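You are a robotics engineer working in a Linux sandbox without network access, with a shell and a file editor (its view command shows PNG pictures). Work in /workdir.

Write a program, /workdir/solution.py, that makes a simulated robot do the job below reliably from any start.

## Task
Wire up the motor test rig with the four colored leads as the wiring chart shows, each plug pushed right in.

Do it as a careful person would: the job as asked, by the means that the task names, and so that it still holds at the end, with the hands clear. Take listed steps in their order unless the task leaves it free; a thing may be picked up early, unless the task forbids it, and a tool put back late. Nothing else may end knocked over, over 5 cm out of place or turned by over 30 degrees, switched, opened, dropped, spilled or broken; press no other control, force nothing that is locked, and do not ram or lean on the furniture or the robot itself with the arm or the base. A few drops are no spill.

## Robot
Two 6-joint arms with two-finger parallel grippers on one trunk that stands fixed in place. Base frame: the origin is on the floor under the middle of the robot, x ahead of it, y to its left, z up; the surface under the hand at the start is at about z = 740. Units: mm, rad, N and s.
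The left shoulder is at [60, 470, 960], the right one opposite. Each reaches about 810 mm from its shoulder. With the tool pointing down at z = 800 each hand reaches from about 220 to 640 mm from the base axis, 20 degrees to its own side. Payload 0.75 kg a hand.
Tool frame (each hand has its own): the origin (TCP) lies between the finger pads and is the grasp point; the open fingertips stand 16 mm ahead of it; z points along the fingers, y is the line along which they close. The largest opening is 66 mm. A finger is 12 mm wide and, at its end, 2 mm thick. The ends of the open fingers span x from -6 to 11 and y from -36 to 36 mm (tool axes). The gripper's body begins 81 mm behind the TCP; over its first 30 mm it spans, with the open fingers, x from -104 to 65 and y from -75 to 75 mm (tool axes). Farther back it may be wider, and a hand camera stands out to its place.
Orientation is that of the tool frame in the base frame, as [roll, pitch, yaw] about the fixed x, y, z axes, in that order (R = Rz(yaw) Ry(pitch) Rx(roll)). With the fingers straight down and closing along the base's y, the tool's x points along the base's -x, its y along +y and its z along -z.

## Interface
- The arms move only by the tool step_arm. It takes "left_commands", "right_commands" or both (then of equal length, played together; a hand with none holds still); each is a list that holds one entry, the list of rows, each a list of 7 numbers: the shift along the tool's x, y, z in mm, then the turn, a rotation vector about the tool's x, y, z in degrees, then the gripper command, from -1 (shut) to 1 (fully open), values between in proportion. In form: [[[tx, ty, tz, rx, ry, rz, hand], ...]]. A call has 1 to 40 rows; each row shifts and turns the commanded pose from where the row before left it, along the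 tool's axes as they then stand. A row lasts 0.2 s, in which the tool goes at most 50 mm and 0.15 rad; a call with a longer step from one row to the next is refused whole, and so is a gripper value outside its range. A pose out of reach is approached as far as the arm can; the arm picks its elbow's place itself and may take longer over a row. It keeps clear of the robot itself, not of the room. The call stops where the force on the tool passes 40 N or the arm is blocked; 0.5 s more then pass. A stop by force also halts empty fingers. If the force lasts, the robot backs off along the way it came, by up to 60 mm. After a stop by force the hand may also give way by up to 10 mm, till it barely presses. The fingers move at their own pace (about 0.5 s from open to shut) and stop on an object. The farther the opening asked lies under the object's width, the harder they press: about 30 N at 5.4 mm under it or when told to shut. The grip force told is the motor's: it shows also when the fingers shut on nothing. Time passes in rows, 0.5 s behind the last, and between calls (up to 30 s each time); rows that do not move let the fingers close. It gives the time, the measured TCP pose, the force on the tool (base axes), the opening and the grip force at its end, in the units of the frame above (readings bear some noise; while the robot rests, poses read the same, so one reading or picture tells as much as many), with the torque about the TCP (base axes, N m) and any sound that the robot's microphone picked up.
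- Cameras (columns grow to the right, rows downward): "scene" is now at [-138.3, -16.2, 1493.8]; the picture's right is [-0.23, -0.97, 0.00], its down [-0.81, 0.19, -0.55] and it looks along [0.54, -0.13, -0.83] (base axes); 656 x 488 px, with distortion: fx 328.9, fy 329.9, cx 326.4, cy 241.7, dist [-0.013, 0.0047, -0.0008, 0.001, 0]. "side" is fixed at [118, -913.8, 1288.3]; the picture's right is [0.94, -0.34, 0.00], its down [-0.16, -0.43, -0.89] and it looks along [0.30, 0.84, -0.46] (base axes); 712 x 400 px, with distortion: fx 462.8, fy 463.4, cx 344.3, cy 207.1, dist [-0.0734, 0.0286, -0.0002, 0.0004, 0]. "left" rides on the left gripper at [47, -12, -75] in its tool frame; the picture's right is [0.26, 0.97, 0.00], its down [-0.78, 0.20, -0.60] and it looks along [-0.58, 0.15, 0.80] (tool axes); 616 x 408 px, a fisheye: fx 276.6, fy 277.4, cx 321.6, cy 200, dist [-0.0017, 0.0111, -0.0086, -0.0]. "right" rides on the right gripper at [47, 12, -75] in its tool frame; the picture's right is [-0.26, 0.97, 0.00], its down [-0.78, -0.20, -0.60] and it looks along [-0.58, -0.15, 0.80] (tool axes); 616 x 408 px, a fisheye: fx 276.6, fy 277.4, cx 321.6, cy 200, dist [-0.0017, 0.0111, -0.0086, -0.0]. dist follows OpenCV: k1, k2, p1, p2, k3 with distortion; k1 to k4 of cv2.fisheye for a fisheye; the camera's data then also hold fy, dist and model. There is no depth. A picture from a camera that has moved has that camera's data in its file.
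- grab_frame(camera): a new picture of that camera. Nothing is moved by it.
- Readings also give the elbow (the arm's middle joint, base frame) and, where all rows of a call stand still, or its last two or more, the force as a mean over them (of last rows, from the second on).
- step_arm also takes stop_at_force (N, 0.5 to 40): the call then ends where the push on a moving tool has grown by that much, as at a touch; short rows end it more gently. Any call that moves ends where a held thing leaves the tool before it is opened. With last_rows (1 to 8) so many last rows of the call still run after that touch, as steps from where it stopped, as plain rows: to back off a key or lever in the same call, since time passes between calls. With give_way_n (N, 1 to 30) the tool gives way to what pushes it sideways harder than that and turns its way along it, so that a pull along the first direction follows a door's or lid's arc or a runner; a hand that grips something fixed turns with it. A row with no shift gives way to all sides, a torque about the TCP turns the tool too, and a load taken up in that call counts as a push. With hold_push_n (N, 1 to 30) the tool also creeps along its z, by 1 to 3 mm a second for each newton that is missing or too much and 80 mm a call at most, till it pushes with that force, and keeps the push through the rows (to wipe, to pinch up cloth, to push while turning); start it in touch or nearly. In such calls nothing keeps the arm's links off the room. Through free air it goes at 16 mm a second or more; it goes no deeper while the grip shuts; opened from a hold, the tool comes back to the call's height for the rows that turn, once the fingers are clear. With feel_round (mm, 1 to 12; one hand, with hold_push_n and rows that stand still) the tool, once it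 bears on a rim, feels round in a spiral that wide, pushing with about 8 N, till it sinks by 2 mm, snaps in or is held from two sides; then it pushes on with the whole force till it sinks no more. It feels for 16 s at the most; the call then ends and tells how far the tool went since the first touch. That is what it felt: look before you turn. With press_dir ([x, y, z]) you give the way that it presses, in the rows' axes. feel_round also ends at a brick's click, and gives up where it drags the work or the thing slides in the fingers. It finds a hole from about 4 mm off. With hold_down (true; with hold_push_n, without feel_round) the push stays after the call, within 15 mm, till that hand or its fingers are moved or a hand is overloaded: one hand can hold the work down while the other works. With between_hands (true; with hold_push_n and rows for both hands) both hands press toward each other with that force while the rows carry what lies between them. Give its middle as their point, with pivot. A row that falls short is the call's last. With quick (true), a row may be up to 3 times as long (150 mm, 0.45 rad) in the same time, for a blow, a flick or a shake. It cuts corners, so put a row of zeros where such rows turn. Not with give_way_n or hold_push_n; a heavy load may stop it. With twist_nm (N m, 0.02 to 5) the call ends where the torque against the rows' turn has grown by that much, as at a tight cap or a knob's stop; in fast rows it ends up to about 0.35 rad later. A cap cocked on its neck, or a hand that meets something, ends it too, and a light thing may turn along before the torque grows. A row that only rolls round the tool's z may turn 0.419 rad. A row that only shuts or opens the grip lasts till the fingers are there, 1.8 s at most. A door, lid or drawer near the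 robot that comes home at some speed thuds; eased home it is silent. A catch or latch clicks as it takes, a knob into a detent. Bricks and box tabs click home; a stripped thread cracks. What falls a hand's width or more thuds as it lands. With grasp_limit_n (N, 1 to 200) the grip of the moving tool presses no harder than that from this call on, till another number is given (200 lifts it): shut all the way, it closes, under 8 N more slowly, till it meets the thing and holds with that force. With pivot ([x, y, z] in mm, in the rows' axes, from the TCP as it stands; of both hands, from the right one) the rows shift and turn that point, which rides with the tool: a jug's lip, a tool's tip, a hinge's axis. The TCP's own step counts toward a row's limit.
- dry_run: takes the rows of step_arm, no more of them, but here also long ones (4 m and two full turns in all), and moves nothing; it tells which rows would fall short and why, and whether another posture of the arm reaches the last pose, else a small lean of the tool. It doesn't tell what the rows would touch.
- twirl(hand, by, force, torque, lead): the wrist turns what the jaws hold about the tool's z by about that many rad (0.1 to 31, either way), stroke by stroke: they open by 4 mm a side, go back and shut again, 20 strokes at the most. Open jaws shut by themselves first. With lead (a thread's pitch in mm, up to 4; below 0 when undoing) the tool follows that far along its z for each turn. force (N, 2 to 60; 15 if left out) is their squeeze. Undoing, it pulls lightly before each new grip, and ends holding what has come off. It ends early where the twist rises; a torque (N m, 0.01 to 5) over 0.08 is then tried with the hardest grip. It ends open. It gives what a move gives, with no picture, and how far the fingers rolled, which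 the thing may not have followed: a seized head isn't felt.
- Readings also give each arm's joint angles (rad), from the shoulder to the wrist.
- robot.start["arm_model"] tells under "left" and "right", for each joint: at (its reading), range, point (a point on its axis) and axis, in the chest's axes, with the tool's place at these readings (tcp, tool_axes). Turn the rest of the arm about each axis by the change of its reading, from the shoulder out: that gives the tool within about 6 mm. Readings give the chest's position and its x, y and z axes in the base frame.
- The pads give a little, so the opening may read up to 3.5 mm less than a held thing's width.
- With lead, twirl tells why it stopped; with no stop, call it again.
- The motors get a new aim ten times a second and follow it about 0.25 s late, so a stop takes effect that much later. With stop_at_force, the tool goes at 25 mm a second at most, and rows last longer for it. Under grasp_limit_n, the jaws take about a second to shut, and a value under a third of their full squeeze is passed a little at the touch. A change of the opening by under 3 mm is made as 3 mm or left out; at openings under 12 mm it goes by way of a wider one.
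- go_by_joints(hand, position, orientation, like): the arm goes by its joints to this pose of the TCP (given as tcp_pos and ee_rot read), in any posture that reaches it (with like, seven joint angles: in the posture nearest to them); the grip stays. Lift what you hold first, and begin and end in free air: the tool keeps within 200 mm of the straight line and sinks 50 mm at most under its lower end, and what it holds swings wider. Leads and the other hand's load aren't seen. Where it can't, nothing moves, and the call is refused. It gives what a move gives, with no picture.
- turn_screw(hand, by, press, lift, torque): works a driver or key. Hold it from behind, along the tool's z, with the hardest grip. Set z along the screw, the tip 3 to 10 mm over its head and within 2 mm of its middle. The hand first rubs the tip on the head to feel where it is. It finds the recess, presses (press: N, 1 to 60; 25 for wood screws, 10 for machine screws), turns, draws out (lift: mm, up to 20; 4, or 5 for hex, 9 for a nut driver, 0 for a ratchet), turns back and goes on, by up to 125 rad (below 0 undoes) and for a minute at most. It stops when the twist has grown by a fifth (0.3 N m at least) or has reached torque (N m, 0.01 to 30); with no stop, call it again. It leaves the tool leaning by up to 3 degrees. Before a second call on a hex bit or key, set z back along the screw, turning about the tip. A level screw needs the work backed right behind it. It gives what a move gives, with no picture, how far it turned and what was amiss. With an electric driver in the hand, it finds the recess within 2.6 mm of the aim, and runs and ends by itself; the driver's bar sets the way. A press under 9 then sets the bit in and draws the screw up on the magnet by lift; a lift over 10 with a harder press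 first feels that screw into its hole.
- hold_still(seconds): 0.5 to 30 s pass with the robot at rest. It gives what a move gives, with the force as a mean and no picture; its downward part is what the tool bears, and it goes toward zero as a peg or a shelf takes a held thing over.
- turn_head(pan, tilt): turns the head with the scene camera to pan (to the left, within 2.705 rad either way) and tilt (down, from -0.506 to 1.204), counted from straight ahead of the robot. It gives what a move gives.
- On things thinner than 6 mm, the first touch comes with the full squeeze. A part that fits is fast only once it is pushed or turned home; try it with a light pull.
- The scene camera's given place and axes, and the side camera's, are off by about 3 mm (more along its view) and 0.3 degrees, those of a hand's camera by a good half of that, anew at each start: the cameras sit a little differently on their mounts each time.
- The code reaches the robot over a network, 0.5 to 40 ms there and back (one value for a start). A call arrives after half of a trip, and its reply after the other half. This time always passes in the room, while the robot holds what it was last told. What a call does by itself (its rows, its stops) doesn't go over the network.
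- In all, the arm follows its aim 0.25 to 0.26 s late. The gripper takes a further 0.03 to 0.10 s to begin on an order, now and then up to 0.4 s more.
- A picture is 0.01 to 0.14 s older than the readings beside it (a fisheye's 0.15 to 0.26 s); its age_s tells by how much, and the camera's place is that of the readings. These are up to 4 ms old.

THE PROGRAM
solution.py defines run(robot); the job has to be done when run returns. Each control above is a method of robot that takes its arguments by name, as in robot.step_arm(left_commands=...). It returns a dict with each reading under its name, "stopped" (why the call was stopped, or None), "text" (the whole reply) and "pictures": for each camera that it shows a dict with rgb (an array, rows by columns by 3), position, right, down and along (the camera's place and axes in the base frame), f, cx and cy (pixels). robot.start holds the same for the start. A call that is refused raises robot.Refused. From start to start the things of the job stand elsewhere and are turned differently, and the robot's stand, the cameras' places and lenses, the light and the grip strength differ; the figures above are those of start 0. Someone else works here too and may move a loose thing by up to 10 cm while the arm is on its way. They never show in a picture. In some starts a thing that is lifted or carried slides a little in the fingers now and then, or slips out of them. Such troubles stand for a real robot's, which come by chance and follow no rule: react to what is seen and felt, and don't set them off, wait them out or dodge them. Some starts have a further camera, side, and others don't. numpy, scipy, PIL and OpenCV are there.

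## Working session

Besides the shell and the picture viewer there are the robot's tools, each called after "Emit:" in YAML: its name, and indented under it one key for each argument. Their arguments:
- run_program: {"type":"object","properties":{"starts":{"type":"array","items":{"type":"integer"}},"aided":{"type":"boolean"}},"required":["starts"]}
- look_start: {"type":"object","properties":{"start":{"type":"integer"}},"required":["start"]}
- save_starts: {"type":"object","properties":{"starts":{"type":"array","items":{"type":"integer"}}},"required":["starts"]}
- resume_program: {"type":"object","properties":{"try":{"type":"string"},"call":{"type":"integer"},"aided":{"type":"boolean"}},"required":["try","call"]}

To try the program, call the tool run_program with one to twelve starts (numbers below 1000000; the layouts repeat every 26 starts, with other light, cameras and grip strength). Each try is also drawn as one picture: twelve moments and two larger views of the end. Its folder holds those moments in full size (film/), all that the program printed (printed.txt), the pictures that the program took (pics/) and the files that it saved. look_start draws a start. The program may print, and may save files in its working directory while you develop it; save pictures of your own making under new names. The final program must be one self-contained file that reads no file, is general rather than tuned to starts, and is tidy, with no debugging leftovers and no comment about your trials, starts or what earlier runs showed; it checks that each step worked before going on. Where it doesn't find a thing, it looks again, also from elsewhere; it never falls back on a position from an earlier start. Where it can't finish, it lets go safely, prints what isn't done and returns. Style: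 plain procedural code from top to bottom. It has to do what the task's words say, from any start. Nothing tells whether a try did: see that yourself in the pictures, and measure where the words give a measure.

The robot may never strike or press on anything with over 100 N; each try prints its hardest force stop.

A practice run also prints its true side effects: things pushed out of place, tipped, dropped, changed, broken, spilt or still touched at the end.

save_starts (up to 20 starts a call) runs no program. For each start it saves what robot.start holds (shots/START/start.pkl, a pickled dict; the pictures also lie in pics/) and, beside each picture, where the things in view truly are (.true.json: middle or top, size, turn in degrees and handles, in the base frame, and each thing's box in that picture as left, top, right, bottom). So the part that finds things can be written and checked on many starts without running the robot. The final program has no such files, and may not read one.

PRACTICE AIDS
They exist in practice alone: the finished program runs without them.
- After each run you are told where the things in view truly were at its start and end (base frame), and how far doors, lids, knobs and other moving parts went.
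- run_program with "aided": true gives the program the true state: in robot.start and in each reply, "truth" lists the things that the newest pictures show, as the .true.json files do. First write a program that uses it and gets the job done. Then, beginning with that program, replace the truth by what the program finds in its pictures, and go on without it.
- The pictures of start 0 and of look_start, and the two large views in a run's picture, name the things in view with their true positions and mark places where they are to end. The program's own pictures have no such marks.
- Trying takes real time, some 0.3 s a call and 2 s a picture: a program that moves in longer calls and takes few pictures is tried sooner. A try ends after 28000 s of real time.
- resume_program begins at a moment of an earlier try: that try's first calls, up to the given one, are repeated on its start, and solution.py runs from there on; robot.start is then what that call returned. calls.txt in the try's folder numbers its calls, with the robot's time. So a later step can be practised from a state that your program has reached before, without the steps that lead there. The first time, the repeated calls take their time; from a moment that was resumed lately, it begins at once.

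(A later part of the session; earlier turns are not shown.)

```bash
cd /workdir; cat src/a_base.py src/b_arm.py
```

```text
"""Wires up the motor test rig as its wiring chart shows.

The head camera reads the chart and finds the three boxes and the loose plugs. Each plug is
taken by the hand that reaches it, or laid down for the other hand, aimed at its socket with
the hand's camera and pushed straight in till it snaps. Units: mm, rad and N.
"""
import functools
import itertools
from collections import Counter
from types import SimpleNamespace
import pickle  #D

import cv2
import numpy as np
from scipy.ndimage import gaussian_filter1d
from scipy.sparse.csgraph import dijkstra
from scipy.spatial import cKDTree
from scipy.spatial.transform import Rotation
np.set_printoptions(precision=1, suppress=True, linewidth=200)  #D
LOG, TAG, NUDGES = [], [None], []  #D

TABLE = 740.0
UP = np.array([0, 0, 1.0])
HANDS = {'left': 1, 'right': -1}
OTHER = {'left': 'right', 'right': 'left'}

# Weights of red, green and blue under which a thing is brighter than what surrounds it.
BRIGHT = np.array([0.3, 0.5, 0.2])
PALE = np.array([0, 0.5, 0.5])
TINT = {'red': np.array([0.7, -0.7, 0]), 'blue': np.array([-0.6, 0, 0.6]),
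        'yellow': np.array([0.6, 0, -0.6]), 'black': -BRIGHT}
# By what shares a thin cable changes the mat's red, green and blue.
SHADE = {'red': np.array([0.05, -0.32, -0.34]), 'blue': np.array([-0.43, -0.34, -0.09]),
         'yellow': np.array([0.24, 0.04, -0.18]), 'black': np.array([-0.45, -0.42, -0.45])}

# A box's frame lies at the foot of the middle of its face: x into the box, y left, z up.
# The sockets are listed from left to right, as on the chart: y, radius and tint of the disc.
BOXES = {
    'supply': dict(half=65, foot=-0.5, top=108.8, height=112,
                   sockets={'-': (22, 9.9, -BRIGHT), '+': (-22, 9.45, TINT['red'])}),
    'controller': dict(half=100, foot=1.0, top=82.2, height=98,
                       sockets={'IN+': (72, 9.45, TINT['red']), 'IN-': (28, 9.9, -BRIGHT),
                                'OUT A': (-28, 9.3, BRIGHT), 'OUT B': (-72, 9.3, BRIGHT)}),
    'motor': dict(half=65, foot=2.6, top=70.6, height=132,
                  sockets={'M1': (22, 9.4, PALE), 'M2': (-22, 9.4, PALE)}),
}
BOX_DEPTH = 130
SOCKET_HEIGHT = 40.0
SOCKETS = [(box, label) for box in BOXES for label in BOXES[box]['sockets']]

# A plug's frame lies in the middle of its square body, with x along the pin.
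PLUG_HALF = 5.5
PLUG_FRONT = 15.0
PIN = 18.0
PIN_TIP = np.array([33.3, 0, -0.3])
LEAD = 305.0     # from plug to plug
# Shapes seen from above, as pairs of patches: a weight, the rear and front, the near and far side.
PLUG_SHAPE = ((1, -14, 14, -9, 5.5), (-0.5, -22, 20, 9, 13), (-0.4, 19, 30, -9, 6),
              (0.3, -36, -17, -9, 2.5), (-0.2, -40, -22, 5, 9))
CABLE_SHAPE = ((1, -13, 13, -9, 2), (-1, -16, 16, 5, 10))

# The edges of a finger that its hand's camera sees, from the pad: two ends and the outward direction.
FINGER_EDGES = np.array([[(9.55, 4.15, 11.6), (14.55, 14.85, -13.1), (1, 1, 0)],
                         [(6.7, 0, 16.1), (0.3, -0.1, 15.95), (0, -1, 0)],
                         [(-2.9, 0.45, 10.4), (-14.45, 3.65, -21.4), (0, -1, 0)]])

JOINT_STIFFNESS = np.array([148, 230, 350, 65, 200, 10.0])   # N m per rad
# By how much each joint's command leads it once it moves backward or forward, with the arm drawn in.
JOINT_LEAD = np.array([[-3, 7.5, -6.5, -2, -5, -2], [3, 18.5, 6.5, 2, 1, 2]]) * 1e-3
LEAD_SPREAD = np.array([1.5, 7, 3, 2, 2, 2]) * 1e-3
HEEL = np.array([9, 0, 16.0])   # the edge of the fingertips that is lowest when they tilt forward
OPEN = 26.0      # opening of the fingers around a plug
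HELD = 10.0      # opening read with a plug between the fingers
HOVER = 115.0    # distance from which a plug is first looked at
OVER_SOCKET = np.array([-50, 0, 125.0])   # place of the hand from which it sees a box's face


# ---------------------------------------------------------------- geometry

def rot(vector):
    return Rotation.from_rotvec(vector).as_matrix()


def rot_y(angle):
    c, s = np.cos(angle), np.sin(angle)
    return np.array([[c, 0, s], [0, 1, 0], [-s, 0, c]])


def rot_z(angle):
    c, s = np.cos(angle), np.sin(angle)
    return np.array([[c, -s, 0], [s, c, 0], [0, 0, 1]])


def rotvec(R):
    return Rotation.from_matrix(R).as_rotvec()


def heading_of(R):
    return np.arctan2(R[1, 0], R[0, 0])


def wrap(angle):
    return (angle + np.pi) % (2 * np.pi) - np.pi


def unit(v):
    return v / (np.linalg.norm(v, axis=-1, keepdims=True) + 1e-9)


def ramp(value, low, high):
    return np.clip((value - low) / (high - low), 0, 1)


def grid(xs, ys, zs):
    return np.array(list(itertools.product(xs, ys, zs)), float)


def tool_axes(heading, tilt, roll=0.0):
    """Fingers down, then tilted forward, rolled about the forward line and turned to heading."""
    c, s = np.cos(roll), np.sin(roll)
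    return rot_z(heading) @ np.array([[1, 0, 0], [0, c, -s], [0, s, c]]) @ rot_y(np.pi - tilt)


def tool_angles(R):
    heading, roll, pitch = Rotation.from_matrix(R @ rot_y(np.pi)).as_euler('ZXY')
    return np.array([heading, -pitch, roll])


def socket_offset(socket):
    return np.array([0, BOXES[socket[0]]['sockets'][socket[1]][0], SOCKET_HEIGHT])


def socket_pose(rig, socket):
    p, R = rig.boxes[socket[0]]
    return p + R @ socket_offset(socket), R


def free_sockets(rig, colour):
    return [socket for socket in rig.wiring[colour] if socket not in rig.filled]


def blocks_of(rig):
    """The boxes, the supply's knob and the plugs that are in: a box's name and two corners in its frame."""
    blocks = [(name, (0, -b['half'], 0), (BOX_DEPTH, b['half'], b['height'])) for name, b in BOXES.items()]
    blocks.append(('supply', (-12, -52, 80), (0, -28, 104)))
    return blocks + [(s[0], socket_offset(s) - (45, 6, 6), socket_offset(s) + (0, 6, 6)) for s in rig.filled]


def finger_points(opening, side):
    """Points on the outline of one finger, in the tool's frame."""
    points = []
    for up in np.linspace(0, 96, 9):
        wide = min(5 + 0.38 * up, 27)
        inner, outer = opening / 2 + 0.11 * up, opening / 2 + min(2 + 0.5 * up, 30)
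        points += [grid([2.5 - wide, 2.5, 2.5 + wide], [side * inner], [17 - up]),
                   grid([2.5 - 0.7 * wide, 2.5, 2.5 + 0.7 * wide], [side * outer], [17 - up])]
    return np.vstack(points)


HAND_POINTS = np.vstack([
    finger_points(OPEN, 1), finger_points(OPEN, -1),
    grid([-30, 30], np.linspace(-75, 75, 9), [-81]),
    grid(np.linspace(-115, -40, 5), [-22, 0, 22], [-85]),
    grid([45, 65], [-22, 0, 22], [-65])])
WRIST_POINTS = np.vstack([
    grid([-30, 30], np.linspace(-75, 75, 7), [-110]),
    grid(np.linspace(-115, -40, 4), [-22, 22], [-140]),
    grid([-30, 30], [-30, 30], [-140, -170, -200, -230])])
HAND_AND_PLUG_POINTS = np.vstack([HAND_POINTS, grid([-34, -20, 25], [0], [12, 34])])


# ---------------------------------------------------------------- the arms

def make_arm(start, hand):
    model = start['arm_model'][hand]
    points = np.array(model['point'] + [model['tcp']]) @ np.array(start['chest axes'])
    shoulder, elbow, wrist, tcp = points[[1, 3, 5, 7]] + start['chest position']
    return SimpleNamespace(
        shoulder=shoulder, links=np.linalg.norm([elbow - shoulder, wrist - elbow, tcp - wrist], axis=1),
        lead=JOINT_LEAD.copy(), command=None, camera=None, grip=1.0, parked=False)


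def joints_for(arm, p, R):
    """Waist, shoulder, elbow, forearm roll, wrist pitch and wrist roll for a pose of the tool."""
    upper, fore, tool = arm.links
    w = p - tool * R[:, 2] - arm.shoulder
    waist = np.arctan2(w[1], w[0])
    elbow = np.arccos(np.clip((w @ w - upper ** 2 - fore ** 2) / (2 * upper * fore), -1, 1))
    shoulder = (np.arctan2(np.hypot(w[0], w[1]), w[2])
                - np.arctan2(fore * np.sin(elbow), upper + fore * np.cos(elbow)))
    M = (rot_z(waist) @ rot_y(shoulder + elbow)).T @ R
    return np.array([waist, shoulder, elbow, np.arctan2(M[1, 2], M[0, 2]),
                     np.arccos(np.clip(M[2, 2], -1, 1)), np.arctan2(M[2, 1], -M[2, 0])])


def pose_for(arm, q):
    upper = rot_z(q[0]) @ rot_y(q[1])
    fore = upper @ rot_y(q[2])
    tool = fore @ rot_z(q[3]) @ rot_y(q[4]) @ rot_z(q[5])
    return arm.shoulder + arm.links @ np.array([upper[:, 2], fore[:, 2], tool[:, 2]]), tool


def leads_at(arm, q):
    """The joints' leads in a posture: the shoulder's sag and friction grow as the arm reaches out."""
    out = arm.links[:2] @ np.sin([q[1], q[1] + q[2]])
    return arm.lead - np.outer([87e-6 * out, 17e-6 * out], np.eye(6)[1])


def spring_for(arm, q, force):
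    """By how much the joints' commands have to be wound up for a force at the tool."""
    levers = np.array([pose_for(arm, q + d)[0] - pose_for(arm, q)[0] for d in 1e-5 * np.eye(6)]) * 100
    return levers @ force / JOINT_STIFFNESS


def pressing(arm, p, R, force):
    """The command with which the tool, held at this pose, presses with about this force."""
    q = joints_for(arm, p, R)
    leads, spring = leads_at(arm, q), spring_for(arm, q, force)
    return pose_for(arm, q + spring + np.clip(np.mean(leads, 0) + spring, *leads))


def leeway(arm, p, R):
    """How far a pose is from the arm's limits and its singular postures; below 0 it won't do."""
    q = joints_for(arm, p, R)
    reach = np.linalg.norm(p - arm.links[2] * R[:, 2] - arm.shoulder)
    return min((arm.links[0] + arm.links[1] - 14 - reach) / 100, (reach - 190) / 100,
               1.35 - q[1], q[4] - 0.2, 2.0 - q[4], 1.6 - abs(q[3]), 2.9 - abs(q[5]))


def clearance(rig, p, R, points=HAND_POINTS):
    """Distance from the hand to the things of the rig and to the chart behind it."""
    blocks = blocks_of(rig) + [('controller', (210, -250, 0), (400, 250, 400))]
    placed = points @ R.T + p
    local = {name: (placed - at) @ axes for name, (at, axes) in rig.boxes.items()}
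    least = np.inf
    for name, low, high in blocks:
        out = np.maximum(low - local[name], local[name] - high)
        inside = np.minimum(out.max(1), 0)
        least = min(least, (np.linalg.norm(np.maximum(out, 0), axis=1) + inside).min())
    return least


def body_of(arm, p, R):
    """Points on the hand, the wrist and the forearm for a pose of the tool."""
    q = joints_for(arm, p, R)
    fore = rot_z(q[0]) @ rot_y(q[1] + q[2])
    forearm = grid([-25, 25], [-25, 25], np.linspace(0, -arm.links[1], 8)) @ fore.T - arm.links[2] * R[:, 2]
    return p + np.vstack([np.vstack([HAND_POINTS, WRIST_POINTS]) @ R.T, forearm])


def measured(bot, hand):
    return (np.array(bot.reply[hand + '_tcp_pos'], float),
            Rotation.from_euler('xyz', bot.reply[hand + '_ee_rot']).as_matrix())


def force_on(bot, hand):
    return np.array(bot.reply.get(hand + '_mean force', bot.reply[hand + '_contact_force']))


def holds_plug(bot, hand):
    return bot.arms[hand].grip < -0.9 and bot.reply[hand + '_opening'] > HELD - 3


def note(bot, reply):
    bot.reply = reply
    bot.snaps += 'snap' in reply['text']
    bot.pops += 'pop' in reply['text']


def send(bot, hand, poses, still=0, step=35.0, **options):
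    """Commands the tool through the poses, then rests; False if the robot stopped on the way."""
    arm = bot.arms[hand]
    arm.parked = False
    track = [arm.command]
    for p, R in poses:
        p0, R0 = track[-1]
        turn = rotvec(R0.T @ R)
        n = int(np.ceil(max(np.linalg.norm(p - p0) / step, np.linalg.norm(turn) / 0.13, 0.5)))
        track += [(p0 + (p - p0) * i / n, R0 @ rot(turn * i / n)) for i in range(1, n + 1)]
    track += [track[-1]] * still
    for first in range(0, len(track) - 1, 40):
        part = track[first:first + 41]
        rows = [np.r_[(p - p0) @ R0, np.degrees(rotvec(R0.T @ R)), arm.grip].tolist()
                for (p0, R0), (p, R) in zip(part, part[1:])]
        note(bot, bot.robot.step_arm(**{hand + '_commands': [rows]}, **options))
        arm.command = part[-1]
        extra = [l for l in bot.reply['text'].split('\n') if not l.startswith(('left', 'right', 'chest', 'head ', 't:', 'stops so'))]  #D
        if extra: print('   !', hand, round(bot.reply['t']), [e[:200] for e in extra])  #D
        if bot.reply['stopped']:
            arm.command = measured(bot, hand)
            return False
    return True


def set_fingers(bot, hand, opening):
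    bot.arms[hand].grip = opening / 33 - 1
    return send(bot, hand, [], still=4)


def nudge(bot, hand, p, R, free=True, still=0):
    """A short, exact move: each joint's command leads by what its friction takes, as learnt in free air."""
    arm = bot.arms[hand]
    now, goal = joints_for(arm, *measured(bot, hand)), joints_for(arm, p, R)
    way, (low, high) = wrap(goal - now), leads_at(arm, goal)
    resting = np.clip(wrap(joints_for(arm, *arm.command) - now), 0.85 * low + 0.15 * high, 0.15 * low + 0.85 * high)
    lead = np.where(way > 0.001, high, np.where(way < -0.001, low, resting))
    done = send(bot, hand, [pose_for(arm, goal + lead)], still, step=20)
    if done and free:
        short = wrap(goal - joints_for(arm, *measured(bot, hand)))
        usual = np.clip(short, -0.015, 0.015)
        change = arm.lead - JOINT_LEAD + usual * (np.abs(way) > 0.001) * np.where([way < 0, way > 0], 0.75, 0.5)
        bias = np.clip(np.mean(change, 0), -0.016, 0.016)
        spread = np.clip((change[1] - change[0]) / 2, -LEAD_SPREAD, LEAD_SPREAD)
        arm.lead = JOINT_LEAD + bias + np.outer([-1, 1], spread)
        # What friction can't explain is a command that the robot has cut short at the end of its reach.
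        arm.command = pose_for(arm, goal + lead - (short - usual) - (np.mean(change, 0) - bias))
    NUDGES.append((hand, free, way, wrap(goal - joints_for(arm, *measured(bot, hand))), measured(bot, hand)[0] - p, arm.lead - JOINT_LEAD))  #D
    return done


def settle(bot, hand, p, R, within=1.5, tries=3):
    for _ in range(tries):
        if not nudge(bot, hand, p, R):
            return False
        if np.linalg.norm(measured(bot, hand)[0] - p) < within:
            break
    return True


def touch_down(bot, hand, p, R, doubt):
    """Lowers the fingertips till they touch, which is expected within doubt of p."""
    if not (settle(bot, hand, p + (doubt + 4) * UP, R, 2) and nudge(bot, hand, p + doubt * UP, R, still=2)):
        return False
    bearing = min(force_on(bot, hand)[2], 5)
    for height in np.arange(doubt - 2.5, -doubt - 4, -2.5):
        if not nudge(bot, hand, p + height * UP, R, free=False, still=2):
            return False
        if measured(bot, hand)[0][2] > p[2] + height + 1.2 and force_on(bot, hand)[2] > bearing + 3:
            break
    print('   down', measured(bot, hand)[0] - p, height, force_on(bot, hand), round(bearing, 1))  #D
    return True


def press_through(bot, hand, poses, force):
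    """Leads the tool through close-set poses while it presses with a force."""
    arm = bot.arms[hand]
    track = np.array([joints_for(arm, *pose) for pose in poses])
    low, high = leads_at(arm, track[0])
    leads = (high + low) / 2 + (high - low) / 2 * np.tanh(np.diff(track, axis=0) / 0.0006)
    aims = track + np.vstack([leads[:1], leads]) + spring_for(arm, track[0], force)
    return send(bot, hand, [pose_for(arm, aim) for aim in aims], step=45)


def path_through(stations):
    """Close-set poses through stations given as x, y, z, heading, tilt and roll."""
    poses = []
    for a, b in zip(stations, stations[1:]):
        n = int(np.ceil(max(np.linalg.norm((b - a)[:3]) / 32, np.linalg.norm((b - a)[3:]) / 0.11) - 0.01))
        poses += [(s[:3], tool_axes(*s[3:])) for s in np.linspace(a, b, n + 1)[1:]]
    return poses


def travel(bot, rig, hand, p, R):
    """Goes to a pose in free air by the lowest way that keeps off the boxes and the arm's limits."""
    arm = bot.arms[hand]
    points = HAND_AND_PLUG_POINTS if holds_plug(bot, hand) else HAND_POINTS
    other = cKDTree(body_of(bot.arms[OTHER[hand]], *measured(bot, OTHER[hand])))

    def station(p, R):
        angles, waist = tool_angles(R), joints_for(arm, p, R)[0]
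        return np.r_[p, waist + wrap(angles[0] - waist), angles[1:]]

    def margin(p, R):
        apart = other.query(body_of(arm, p, R))[0].min()
        return min(leeway(arm, p, R) + 0.05, (clearance(rig, p, R, points) - 18) / 100, (apart - 50) / 100)

    begin, end = station(*arm.command), station(p, R)
    enough = min(0, margin(*arm.command), margin(p, R)) - 0.01
    best = None
    for height, tilt in itertools.product((85, 130, 185, 240), (None, 0.15, 0.0, 0.4)):
        over = np.array([begin, end])
        over[:, 2] = np.maximum(over[:, 2], TABLE + height)
        middle = [] if tilt is None else [np.r_[np.mean(over, 0)[:4], tilt, 0]]
        poses = path_through([begin, over[0], *middle, over[1], end]) or [(p, R)]
        worst = min(margin(*pose) for pose in poses)
        if best is None or worst > best[0]:
            best = worst, poses
        if worst >= enough:
            break
    if best[0] < enough or height > 130 or tilt is not None: print('   path', hand, round(best[0], 2), round(enough, 2), height, tilt)  #D
    return send(bot, hand, best[1])


def park(bot, rig, hand):
    """Takes the hand out of the head camera's view and out of the other hand's way."""
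    arm = bot.arms[hand]
    if arm.parked:
        return
    pose = np.array([290, 430 * HANDS[hand], 1000.0]), tool_axes(0, 0.1)
    if rig.boxes:
        arm.parked = travel(bot, rig, hand, *pose)
    else:
        arm.parked = send(bot, hand, [pose], step=45)
```

```bash
cd /workdir; cat src/c_see.py
```

```text
# ---------------------------------------------------------------- pictures

def look(bot, camera):
    """A picture taken at rest, with the camera's pose and the part that no finger hides."""
    note(bot, bot.robot.hold_still(seconds=0.5))
    picture = bot.robot.grab_frame(camera=camera)['pictures'][camera]
    LOG.append(dict(camera=camera, picture=picture, reply={k: v for k, v in bot.reply.items() if k not in ('pictures', 'text')}, tag=TAG[0], mount=bot.arms[camera].camera if camera in HANDS else None))  #D
    return make_view(bot, camera, picture)


def make_view(bot, camera, picture):
    u, _, v = np.linalg.svd(np.array([picture['right'], picture['down'], picture['along']]).T)
    view = dict(picture, R=u @ v, p=np.array(picture['position'], float),
                image=picture['rgb'].astype(np.float32))
    view['clear'] = np.pad(np.ones(np.array(view['image'].shape[:2]) - 6, np.float32), 3)
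    if camera in HANDS:
        rows, columns = np.indices(view['clear'].shape)
        view['clear'][np.hypot(columns - view['cx'], rows - view['cy']) > 295] = 0
        view['tool'] = p, R = measured(bot, camera)
        mount = bot.arms[camera].camera
        if mount:
            view['p'], view['R'] = p + R @ mount[0], R @ mount[1]
        for side in (1, -1):
            hide(view, p + finger_points(bot.reply[camera + '_opening'], side) @ R.T)
    return view


def hide(view, points):
    """Leaves out of the picture what a thing with these corners hides."""
    cv2.fillConvexPoly(view['clear'], cv2.convexHull(np.round(project(view, points)).astype(np.int32)), 0)


def project(view, points):
    x, y, z = np.moveaxis((points - view['p']) @ view['R'], -1, 0)
    k = view['dist']
    if view['model'] == 'fisheye':
        r = np.hypot(x, y) + 1e-9
        angle = np.arctan2(r, z)
        t = np.minimum(angle * angle, 2)
        scale = angle * (1 + t * (k[0] + t * (k[1] + t * (k[2] + t * k[3])))) / r
        u, v = x * scale, y * scale
    else:
        a, b = x / z, y / z
        r = a * a + b * b
        scale = 1 + r * (k[0] + r * (k[1] + r * k[4]))
        u = a * scale + 2 * k[2] * a * b + k[3] * (r + 2 * a * a)
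        v = b * scale + k[2] * (r + 2 * b * b) + 2 * k[3] * a * b
    return np.stack([view['f'] * u + view['cx'], view['fy'] * v + view['cy']], -1)


def sample(image, pixels, mode=cv2.INTER_LINEAR):
    pixels = pixels.astype(np.float32)
    return cv2.remap(image, pixels[..., 0], pixels[..., 1], mode, borderMode=cv2.BORDER_REPLICATE)


# An outline is an array with a row for each point on it: the point, the edge's direction,
# the outward direction and the tint of the inside.

def line(a, b, outward, tint, step=4.0):
    a, b = np.array(a, float), np.array(b, float)
    n = int(np.linalg.norm(b - a) / step) + 1
    return np.hstack([np.linspace(a, b, n), np.tile(np.r_[unit(b - a), outward, tint], (n, 1))])


def ring(middle, radius, tint, n):
    angle = np.arange(n) * 2 * np.pi / n
    outward = np.stack([0 * angle, np.cos(angle), np.sin(angle)], 1)
    return np.hstack([middle + radius * outward, np.cross([1, 0, 0], outward), outward,
                      np.tile(tint, (n, 1))])


def outline_pixels(view, outline, p, R):
    points = outline[:, :3] @ R.T + p
    pixels = project(view, points)
    along = unit(project(view, points + outline[:, 3:6] @ R.T) - pixels)
    normal = np.stack([-along[:, 1], along[:, 0]], 1)
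    outward = project(view, points + outline[:, 6:9] @ R.T) - pixels
    return pixels, normal * np.sign(np.sum(normal * outward, 1))[:, None]


def best_shift(view, outline, p, R, shifts, blur, soft, masked=True):
    """The shift with which the outline meets the picture's edges best: score and new place."""
    if blur not in view:
        image = cv2.GaussianBlur(view['image'], (0, 0), blur)
        view[blur] = [cv2.Sobel(image, -1, dx, 1 - dx, scale=blur / 8) for dx in (1, 0)]
    normal = outline_pixels(view, outline, p, R)[1]
    pixels = project(view, (outline[:, :3] @ R.T + p)[:, None] + shifts)
    a, b = (np.einsum('ijk,ik->ij', sample(slope, pixels), outline[:, 9:]) for slope in view[blur])
    match = -(a * normal[:, :1] + b * normal[:, 1:]) / np.sqrt(a * a + b * b + soft ** 2)
    scores = np.mean(match * sample(view['clear'], pixels) if masked else match, 0)
    return scores.max(), p + shifts[np.argmax(scores)]


def edge_offsets(view, outline, pixels, normal, reach):
    """For each point of the outline, the way to the nearest strong edge and a weight for it."""
    way = np.arange(-reach - 3, reach + 3.01, 0.25)
    strip = sample(view['image'], pixels[:, None] + way[:, None] * normal[:, None], cv2.INTER_CUBIC)
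    profile = np.einsum('ijk,ik->ij', strip, outline[:, 9:])
    fall, way = -4 * gaussian_filter1d(profile, 3, axis=1, order=1)[:, 12:-12], way[12:-12]
    rows, last = np.arange(len(fall)), len(way) - 1
    k = np.argmax(fall * np.exp(-0.5 * (way / reach) ** 2), 1)
    for _ in range(4):
        k = np.clip(k, 1, last - 1)
        k = k + np.argmax([fall[rows, k + d] for d in (-1, 0, 1)], 0) - 1
    found = (k > 0) & (k < last)
    k = np.clip(k, 1, last - 1)
    a, b, c = (fall[rows, k + d] for d in (-1, 0, 1))
    peak = np.clip(0.5 * (a - c) / np.minimum(a - 2 * b + c, -1e-6), -1, 1)
    return way[k] + 0.25 * peak, found * ramp(b, 1, 3)


def fit_outline(view, outline, place, sigma, reaches, masked=True):
    """Moves an outline onto the picture's edges.

    place(x) gives the pose for the free values x, which are expected within sigma of zero.
    Returns the pose and the share of the visible outline that lies on an edge.
    """
    sigma = np.array(sigma, float)
    x = np.zeros(len(sigma))

    def miss(x):
        p, R = place(x)
        return np.sum((project(view, outline[:, :3] @ R.T + p) - goal) * normal, 1)

    for reach in reaches:
        pixels, normal = outline_pixels(view, outline, *place(x))
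        offsets, weight = edge_offsets(view, outline, pixels, normal, reach)
        seen = sample(view['clear'], pixels[None])[0] if masked else np.ones(len(pixels))
        goal = pixels + offsets[:, None] * normal
        for _ in range(4):
            r = miss(x)
            slopes = np.stack([(miss(x + d) - r) * 1e3 for d in np.diag(sigma * 1e-3)], 1)
            w = seen * weight / (1 + (4 * r / reach) ** 2) ** 2
            x -= sigma * np.linalg.solve(slopes.T @ (slopes * w[:, None]) + np.eye(len(x)),
                                         slopes.T @ (w * r) + x / sigma)
    view.setdefault('dbg', []).append(dict(u=pixels, w0=seen * weight, r=miss(x)))  #D
    return (*place(x), np.sum(seen * weight * (np.abs(miss(x)) < 1)) / max(seen.sum(), len(seen) / 3))


def camera_mount(bot, hand, picture):
    """The pose of a hand's camera in the tool's frame, measured on the open fingers."""
    view = make_view(bot, hand, picture)
    tcp, T = view['tool']
    pad = np.array([0, bot.reply[hand + '_opening'] / 2, 0])
    outline = np.vstack([line((a + pad) * side, (b + pad) * side, outward * side, -BRIGHT, 1.2)
                         for a, b, outward in FINGER_EDGES for side in ([1, 1, 1], [1, -1, 1])])
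    fits = []
    for depth in (-4, 0, 4):
        shifts = grid(range(-6, 7), range(-6, 7), [depth]) @ view['R'].T
        start = best_shift(view, outline, tcp, T, shifts, 2.0, 6, masked=False)[1]
        fits.append(fit_outline(view, outline, lambda x: (start + T @ x, T), [3, 3, 3], [5, 3, 2, 1.5], masked=False))
    p, _, share = max(fits, key=lambda fit: fit[2])
    print('mount', hand, (view['p'] - p) @ T, round(share, 2))  #D
    return (view['p'] - (p if share > 0.6 else tcp)) @ T, T.T @ view['R']


# ---------------------------------------------------------------- boxes and sockets

def box_outline(name, with_lid=False):
    box = BOXES[name]
    half, foot, top = box['half'] - 6, box['foot'], box['top']
    parts = [ring((0, y, SOCKET_HEIGHT), radius, tint, 24) for y, radius, tint in box['sockets'].values()]
    parts += [line((0, -half, foot), (0, half, foot), -UP, -np.array([0, 0.6, 0.4])),
              line((0, -half, top), (0, half, top), UP, -BRIGHT)]
    if name == 'supply':   # its display
        parts += [line((0, -10, 76.1), (0, 51, 76.1), -UP, -BRIGHT),
                  line((0, -10, 101.5), (0, 51, 101.5), UP, -BRIGHT),
                  line((0, 54.1, 80), (0, 54.1, 98), (0, 1, 0), -BRIGHT),
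                  line((0, -13.7, 80), (0, -13.7, 98), (0, -1, 0), -BRIGHT)]
    if with_lid:
        tint = np.array([0.5, 0, -0.5] if name == 'motor' else [0.4, -0.1, 0.5])
        parts += [line((6, side * box['half'], top), (BOX_DEPTH - 6, side * box['half'], top),
                       (0, side, 0), tint) for side in (1, -1)]
    return np.vstack(parts)


def box_from_above(view, name, known=None):
    """Finds a box in the head camera's picture, near its known pose or on the whole table."""
    outline = box_outline(name, with_lid=True)
    if known:
        middle, headings = known[0], [heading_of(known[1])]
        shifts = grid(range(-12, 13, 3), range(-12, 13, 3), [0])
    else:
        middle, headings = np.array([520, 0, TABLE]), np.radians(range(-50, 51, 10))
        shifts = grid(range(-180, 181, 4), range(-480, 481, 4), [0])
    found = [(*best_shift(view, outline[::3], middle, rot_z(a), shifts, 1.2, 4), a) for a in headings]
    _, p, heading = max(found, key=lambda f: f[0])
    return fit_outline(view, outline, lambda x: (p + [x[0], x[1], 0], rot_z(heading + x[2])),
                       [10, 10, 0.2], [4, 3, 2, 1.5, 1.5])


def box_from_hand(view, name, p, R, filled):
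    """Finds a box's face in a hand camera's picture, near the given pose."""
    outline, middle = box_outline(name), SOCKET_HEIGHT * UP
    for socket in filled:
        if socket[0] == name:   # its plug hides the lower part of the disc
            outline = outline[np.linalg.norm(outline[:, :3] - socket_offset(socket) + 9 * UP, axis=1) > 11]
    shifts = grid(range(-24, 25, 6), range(-24, 25, 3), range(-24, 25, 3)) @ R.T

    def place(start, x):
        Q = rot(x[3:]) @ start[1]
        return start[0] + (start[1] - Q) @ middle + x[:3], Q

    turned = [place((p, R), np.r_[0, 0, 0, R @ turn]) for turn in grid((-0.07, 0, 0.07), [0], (-0.07, 0, 0.07))]
    starts = [(*best_shift(view, outline[::2], *pose, shifts, 2.0, 2), pose[1]) for pose in turned]
    fits = [fit_outline(view, outline, lambda x: place(start[1:], x), [15, 15, 15, 0.06, 0.06, 0.06],
                        [8, 6, 4, 3, 2, 1.5, 1.5]) for start in sorted(starts, key=lambda start: -start[0])[:4]]
    view['dbg'] = [view['dbg'][np.argmax([fit[2] for fit in fits]) - 4]]  #D
    return max(fits, key=lambda fit: fit[2])


def socket_from_hand(view, socket, p, R, plug, span):
    """Finds a socket beyond a plug, within span of p; the box's edges tell its distance."""
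    hide_plug(view, *plug)
    _, radius, tint = BOXES[socket[0]]['sockets'][socket[1]]
    disc = np.vstack([ring(np.zeros(3), radius, 2 * tint, 48), ring(np.zeros(3), 2.2, -BRIGHT, 20)])
    across = np.arange(-span, span + 0.1, 0.5)
    p = best_shift(view, disc, p, R, grid([0], across, across) @ R.T, 1.0, 4, masked=False)[1]
    top = BOXES[socket[0]]['top'] - SOCKET_HEIGHT
    face = box_outline(socket[0]) - np.r_[socket_offset(socket), np.zeros(9)]
    face = np.vstack([disc, face[np.linalg.norm(face[:, :3], axis=1) > 12],
                      line((0, -12, top), (0, 12, top), UP, -BRIGHT, 1)])
    sight = np.outer(np.arange(-1.5 * span, 1.5 * span + 0.1), unit(p - view['p']))
    p = best_shift(view, face, p, R, sight, 1.5, 3)[1]
    p, R, _ = fit_outline(view, face, lambda x: (p + x[:3], rot(x[3:]) @ R),
                          [4, 4, 4, 0.015, 0.015, 0.015], [5, 4, 3, 2, 1.5, 1.5])
    return fit_outline(view, disc, lambda x: (p + R[:, 1:] @ x, R), [1, 1], [3, 2, 1.5, 1.5])


# ---------------------------------------------------------------- plugs

def top_view(view, xs, ys, height):
    """The picture laid on a level plane: the places, their colours and which of them are seen."""
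    places = np.stack(np.meshgrid(xs, ys, [height], indexing='ij'), -1)[:, :, 0]
    pixels = project(view, places)
    colours = sample(view['image'], pixels, cv2.INTER_CUBIC).clip(0, 255)
    return places, colours, sample(view['clear'], pixels) > 0.5


def colour_maps(colours, seen, step):
    """How much each place looks like each colour of lead, and like the green mat."""
    green = seen & (colours[..., 1] > 1.04 * colours[..., 0]) & (colours[..., 1] > 0.9 * colours[..., 2])
    green &= colours[..., 1] > 50
    mat = np.median(colours[green], 0) if green.sum() > 50 else np.array([130, 165, 140.0])
    r, g, b = np.moveaxis(np.log((colours + 10) / (mat + 10)), -1, 0).astype(np.float32)
    maps = {'red': ramp(r - np.maximum(g, b), 0.3, 1.0) * ramp(g - b, 0.5, 0.25),
            'yellow': ramp(g - b, 0.15, 0.65) * ramp(r - b, 0.3, 0.7),
            'blue': ramp(b - np.maximum(r, g), 0.15, 0.6) * ramp(b - r, 0.35, 0.8)}
    light = np.maximum(np.maximum(r, g), b)
    disc = cv2.getStructuringElement(cv2.MORPH_ELLIPSE, (int(22 / step) | 1,) * 2)
    dip = cv2.morphologyEx(light, cv2.MORPH_BLACKHAT, disc)
    coloured = np.max(list(maps.values()), 0)
    maps['black'] = ramp(dip, 0.2, 0.7) * ramp(light, -0.3, -0.6) * ramp(coloured, 0.6, 0.2)
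    maps['mat'] = (np.hypot(r - g, b - g) < 0.1) & (light > -0.7)
    return {name: (m * seen).astype(np.float32) for name, m in maps.items()}


def cable_maps(colours, seen, step):
    """Like colour_maps, but for things as thin as a cable: they are told from what surrounds them."""
    colours = np.where(seen[..., None], colours, np.median(colours[seen], 0) if seen.any() else 0)
    around = cv2.medianBlur(colours.astype(np.uint8), int(36 / step) | 1)
    change = (colours - around) / (around + 10.0)
    shades = np.array(list(SHADE.values()))
    alike = unit(cv2.GaussianBlur(change, (0, 0), 1.5)) @ unit(shades).T
    strength = ramp(change @ shades.T / np.sum(shades ** 2, 1), 0.35, 0.75) * ramp(alike, 0.7, 0.85)
    strength *= alike == alike.max(-1, keepdims=True)
    return dict(zip(SHADE, np.moveaxis(strength, -1, 0).astype(np.float32)))


def shape_kernel(shape, heading, step):
    x, y = np.meshgrid(*[np.arange(-int(44 / step), int(44 / step) + 1) * step] * 2, indexing='ij')
    along = x * np.cos(heading) + y * np.sin(heading)
    aside = np.abs(y * np.cos(heading) - x * np.sin(heading))
    kernel = 0
    for weight, back, front, near, far in shape:
        patch = (ramp(np.minimum(along - back, front - along), -step / 2, step / 2)
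                 * ramp(np.minimum(aside - near, far - aside), -step / 2, step / 2))
        kernel = kernel + weight * patch / patch.sum()
    return kernel.astype(np.float32)


def best_spots(places, likeness, shape, count, penalty):
    """The best places for a shape in a colour map: score, place and heading."""
    step, headings = places[1, 0, 0] - places[0, 0, 0], np.radians(range(-180, 180, 10))
    scores = np.array([cv2.filter2D(likeness, -1, shape_kernel(shape, a, step), borderType=cv2.BORDER_CONSTANT)
                       for a in headings])
    best, spots = scores.max(0) - penalty, []
    for _ in range(count):
        i, j = np.unravel_index(np.argmax(best), best.shape)
        heading = headings[np.argmax(scores[:, i, j])]
        spots.append(SimpleNamespace(score=best[i, j], p=places[i, j], heading=heading, cell=(i, j)))
        local = (places - places[i, j]) @ rot_z(heading)
        best[(np.abs(local[..., 0] + 8) < 38) & (np.abs(local[..., 1]) < 10)] = -9
    return spots


def spots_near(view, colour, shape, expected, span, count):
    """The best places for a shape around the expected one, each with the line of sight to it."""
    near, steps = expected.p, np.arange(-span - 40, span + 40, 1.0)
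    places, colours, seen = top_view(view, near[0] + steps, near[1] + steps, near[2])
    penalty = 0.3 * np.linalg.norm(places - near, axis=-1) / span
    spots = best_spots(places, colour_maps(colours, seen, 1.0)[colour], shape, count, penalty)
    for spot in spots:
        spot.sight = (spot.p - view['p']) / (spot.p - view['p'])[2]
    return spots


def cable_on_table(view, colour, expected, span):
    """Finds the stretch of cable of this colour that best suits the expected one; None if there is none."""
    spots = spots_near(view, colour, CABLE_SHAPE, expected, span, 2)
    for spot in spots:
        spot.heading = expected.heading + wrap(2 * (spot.heading - expected.heading)) / 2
    print('   cable', colour, ['%s %.0f s%.2f' % (f.p, np.degrees(f.heading), f.score) for f in spots])  #D
    return next((spot for spot in spots if spot.score > 0.3 and abs(spot.heading - expected.heading) < 0.8), None)


def plug_outline(eye, colour, held=False, with_pin=True):
    """A plug's outline in its own frame, as seen from an eye above it."""
    tint, axes, rounding = TINT[colour], np.eye(3), 1.4
    core = np.array([PLUG_FRONT, 5.3, 5.3]) - rounding

    def edge(axis, signs, start, end):
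        corner = core * signs
        out = unit(np.cross(axes[axis], eye - corner))
        out *= np.sign(out @ signs)
        middle = corner + rounding * out
        return line(middle + start * axes[axis], middle + end * axes[axis], out, tint, 0.9)

    near = 1 if eye[1] > 0 else -1
    low = -1 if abs(eye[1]) > PLUG_HALF else 1
    parts = [edge(0, (0, -near, 1), 1, 12.5), edge(0, (0, near, 1 if held else low), 1, 12.5),
             edge(1, (1, 0, -1 if eye[0] > PLUG_FRONT else 1), -3.3, 3.3)]
    if eye[0] < -PLUG_FRONT:
        parts += [edge(2, (-1, -near, 0), -1, 3), edge(0, (0, near, low), -13, -10)]
    if held:
        parts += [parts[2], edge(1, (-1, 0, -1), 2.5 * near, 3.9 * near)] * 2
    aside, ahead = unit(np.cross(axes[0], eye)), axes[0]
    for out in (aside, -aside):
        parts.append(line(-20 * ahead + 3.3 * out, -25 * ahead + 2.6 * out, out, tint, 1))
    if with_pin:
        hidden = 4 * max(25 - eye[0], 1) / np.hypot(eye[1], eye[2])
        for out in (aside, -aside):
            parts.append(line(min(17 + hidden, 27) * ahead + 1.95 * out, 30 * ahead + 1.95 * out, out, -BRIGHT, 1))
        end = (PLUG_FRONT + PIN - 1.9) * ahead
        onward = unit(np.cross(aside, eye - end))
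        onward *= np.sign(onward[0])
        for a in np.linspace(-0.7, 0.7, 7):
            out = onward * np.cos(a) + aside * np.sin(a)
            parts.append([np.r_[end + 1.9 * out, aside * np.cos(a) - onward * np.sin(a), out, -BRIGHT]])
    return np.vstack(parts)


def plug_on_table(view, colour, expected, span):
    """Finds the loose plug of this colour that best suits the expected one; None if there is none."""
    found = []
    for spot in spots_near(view, colour, PLUG_SHAPE, expected, span, 2):
        sight = spot.sight
        for heading in (spot.heading, spot.heading + np.pi):
            outline = plug_outline((view['p'] - spot.p) @ rot_z(heading), colour)

            def place(x):
                return spot.p + [x[0], x[1], 0] + x[2] * sight, rot_z(heading + x[3]) @ rot([x[4], x[5], 0])

            p, R, share = fit_outline(view, outline, place, [5, 5, span / 5, 0.2, 0.05, 0.03], [6, 4, 3, 2, 2, 1.5])
            merit = spot.score + share + 0.1 * np.cos(heading - expected.heading) - 0.1 * (heading != spot.heading)
            if spot.score > 0.45 and share > 0.4:
                found.append(SimpleNamespace(p=p, heading=heading_of(R), sight=sight, merit=merit, share=share))
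    print('   table', colour, ['%s %.0f m%.2f s%.2f' % (f.p, np.degrees(f.heading), f.merit, f.share) for f in found])  #D
    return max(found, key=lambda plug: plug.merit, default=None)


def hide_plug(view, p, R, margin=0.0):
    for xs, half in (((-PLUG_FRONT - margin, PLUG_FRONT + margin), PLUG_HALF), ((PLUG_FRONT, PLUG_FRONT + PIN - 1), 1.9)):
        hide(view, p + grid(xs, *[(-half - margin, half + margin)] * 2) @ R.T)


def cable_in_the_way(looks, colours, tilt):
    """How much cable two views of a plug, each with the plug as seen in it, show where the fingers will close."""
    along, aside, height = grid(range(-16, 5), np.arange(-16, 16, 0.5), range(-2, 40, 3)).T
    space = np.stack([along * (1 + height / 60) - np.tan(tilt) * height, aside, height], 1)
    cable = True
    for view, plug in looks:
        R = rot_z(plug.heading)
        maps = colour_maps(view['image'], cv2.erode(view['clear'], np.ones((7, 7))) > 0, 0.5)
        maps['black'] *= view['image'].max(-1) < 0.23 * np.median(view['image'][..., 1][maps['mat'] > 0])
        hide_plug(view, plug.p, R, 1.2)
        hide(view, plug.p + grid((-34, -15), (-5.5, 5.5), (-5.5, 5.5)) @ R.T)
        foreign = (np.max([maps[colour] for colour in colours], 0) * view['clear'] > 0.8).astype(np.uint8)
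        foreign = cv2.morphologyEx(foreign, cv2.MORPH_OPEN, np.ones((4, 4)))
        view['foreign'] = foreign  #D
        pixels = project(view, plug.p + space @ R.T)
        cable &= sample(foreign, pixels.reshape(-1, 14, 2)).ravel() > 0
    return len(np.unique(pixels[cable] // 3, axis=0))


def plug_in_hand(view, colour, held):
    """The held plug's pose in the tool's frame, how well it is seen and by how many pixels its rear has moved."""
    tcp, T = view['tool']
    last, found = tcp + T @ held[0], []
    for pitch in np.radians(range(-20, 13, 4)):
        R = T @ held[1] @ rot_y(pitch)
        outline = plug_outline((view['p'] - last) @ R, colour, held=True, with_pin=False)
        shifts = grid(np.arange(-7, 7.1, 0.5), np.arange(-2, 2.1, 0.5), [0]) @ R.T
        score, p = best_shift(view, outline, last, R, shifts, 1.0, 2, masked=False)
        found.append((score - 0.1 * abs(pitch), p, R, outline))
    _, p, R, outline = max(found, key=lambda f: f[0])
    p, R, share = fit_outline(view, outline, lambda x: (p + R @ x[:3], R @ rot(x[3:])),
                              [2, 2, 1, 0.02, 0.08, 0.015], [6, 4, 3, 2, 2], masked=False)
    rear_moved = np.linalg.norm(project(view, p - PLUG_FRONT * R[:, 0])
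                                - project(view, last - PLUG_FRONT * T @ held[1][:, 0]))
    return ((p - tcp) @ T, T.T @ R), share, rear_moved


def gap_at_socket(view, colour, p, R):
    """How far a plug stands out of the socket at p, and how well it is seen."""
    seat = p - PLUG_FRONT * R[:, 0]
    found = []
    for roll in np.radians(range(-30, 31, 15)):
        Q = R @ rot([roll, 0, 0])
        outline = plug_outline((view['p'] - seat) @ Q, colour, with_pin=False)
        if colour == 'black':   # its disc is darker still
            outline[outline[:, 0] > 10, 9:] *= -1
        shifts = grid(np.arange(-18, 3, 0.5), [-1, 0, 1], [0]) @ R.T
        found.append((*best_shift(view, outline, seat, Q, shifts, 1.2, 2), Q, outline))
    _, start, Q, outline = max(found, key=lambda f: f[0])
    middle, _, share = fit_outline(view, outline, lambda x: (start + R[:, :2] @ x[:2], Q @ rot([x[2], 0, x[3]])),
                                   [3, 1, 0.1, 0.03], [3, 2, 1.5])
    return (seat - middle) @ R[:, 0], share


# ---------------------------------------------------------------- the chart

def read_chart(view, rig):
    """The two sockets of each colour of lead, or None if the picture doesn't show them."""
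    image = view['image']
    behind = project(view, rig.boxes['controller'][0] + [BOX_DEPTH, 0, 130])
    r, g, b = np.moveaxis(np.log(image + 10), -1, 0)
    orange = ((r - b > 0.7) & (r - g > 0.25) & (g - b > 0.15)).astype(np.uint8)
    orange[int(behind[1]):] = 0
    orange = cv2.morphologyEx(cv2.morphologyEx(orange, cv2.MORPH_CLOSE, np.ones((3, 3))),
                              cv2.MORPH_OPEN, np.ones((5, 5)))
    blocks = [s for s in cv2.connectedComponentsWithStats(orange)[2][1:] if s[2] > 12 and s[3] > 10]
    for left, top, wide, high, _ in sorted(blocks, key=lambda s: abs(s[0] - behind[0])):
        # The wires drop from the terminals, which stand in a row left of the orange block's end.
        first = max(int(left - 3.3 * wide), 0)
        strip = np.log(image[top + int(0.65 * high):top + int(1.7 * high), first:left + wide] + 10)
        r, g, b = np.moveaxis(strip - np.percentile(strip, 70, axis=(0, 1)), -1, 0).astype(np.float32)
        likeness = {'red': r - g - np.abs(g - b), 'blue': b - r, 'yellow': np.minimum(r, g) - b,
                    'black': -np.maximum(np.maximum(r, g), b)}
        ends = []
        for colour, m in likeness.items():
            m = np.minimum(m, cv2.morphologyEx(m, cv2.MORPH_TOPHAT, np.ones((1, int(wide / 5) | 1))))
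            upright = cv2.erode(cv2.dilate(m, np.ones((1, 2))), np.ones((int(0.4 * high), 1)), borderValue=0).max(0)
            for _ in range(2):
                column = int(np.argmax(upright))
                ends.append((column, colour, upright[column]))
                upright[max(column - 3, 0):column + 4] = 0
        ends.sort()
        print('   chart', [(c, n, round(float(s), 2)) for c, n, s in ends])  #D
        wiring = {colour: [s for s, end in zip(SOCKETS, ends) if end[1] == colour] for colour in TINT}
        spacing = np.diff([end[0] for end in ends]) / wide
        in_pairs = np.all(np.abs(spacing[::2] - 0.32) < 0.13) and spacing[3] < min(spacing[1], spacing[5])
        if in_pairs and min(end[2] for end in ends) > 0.12 and all(a[0] != b[0] for a, b in wiring.values()):
            return wiring
    return None
```

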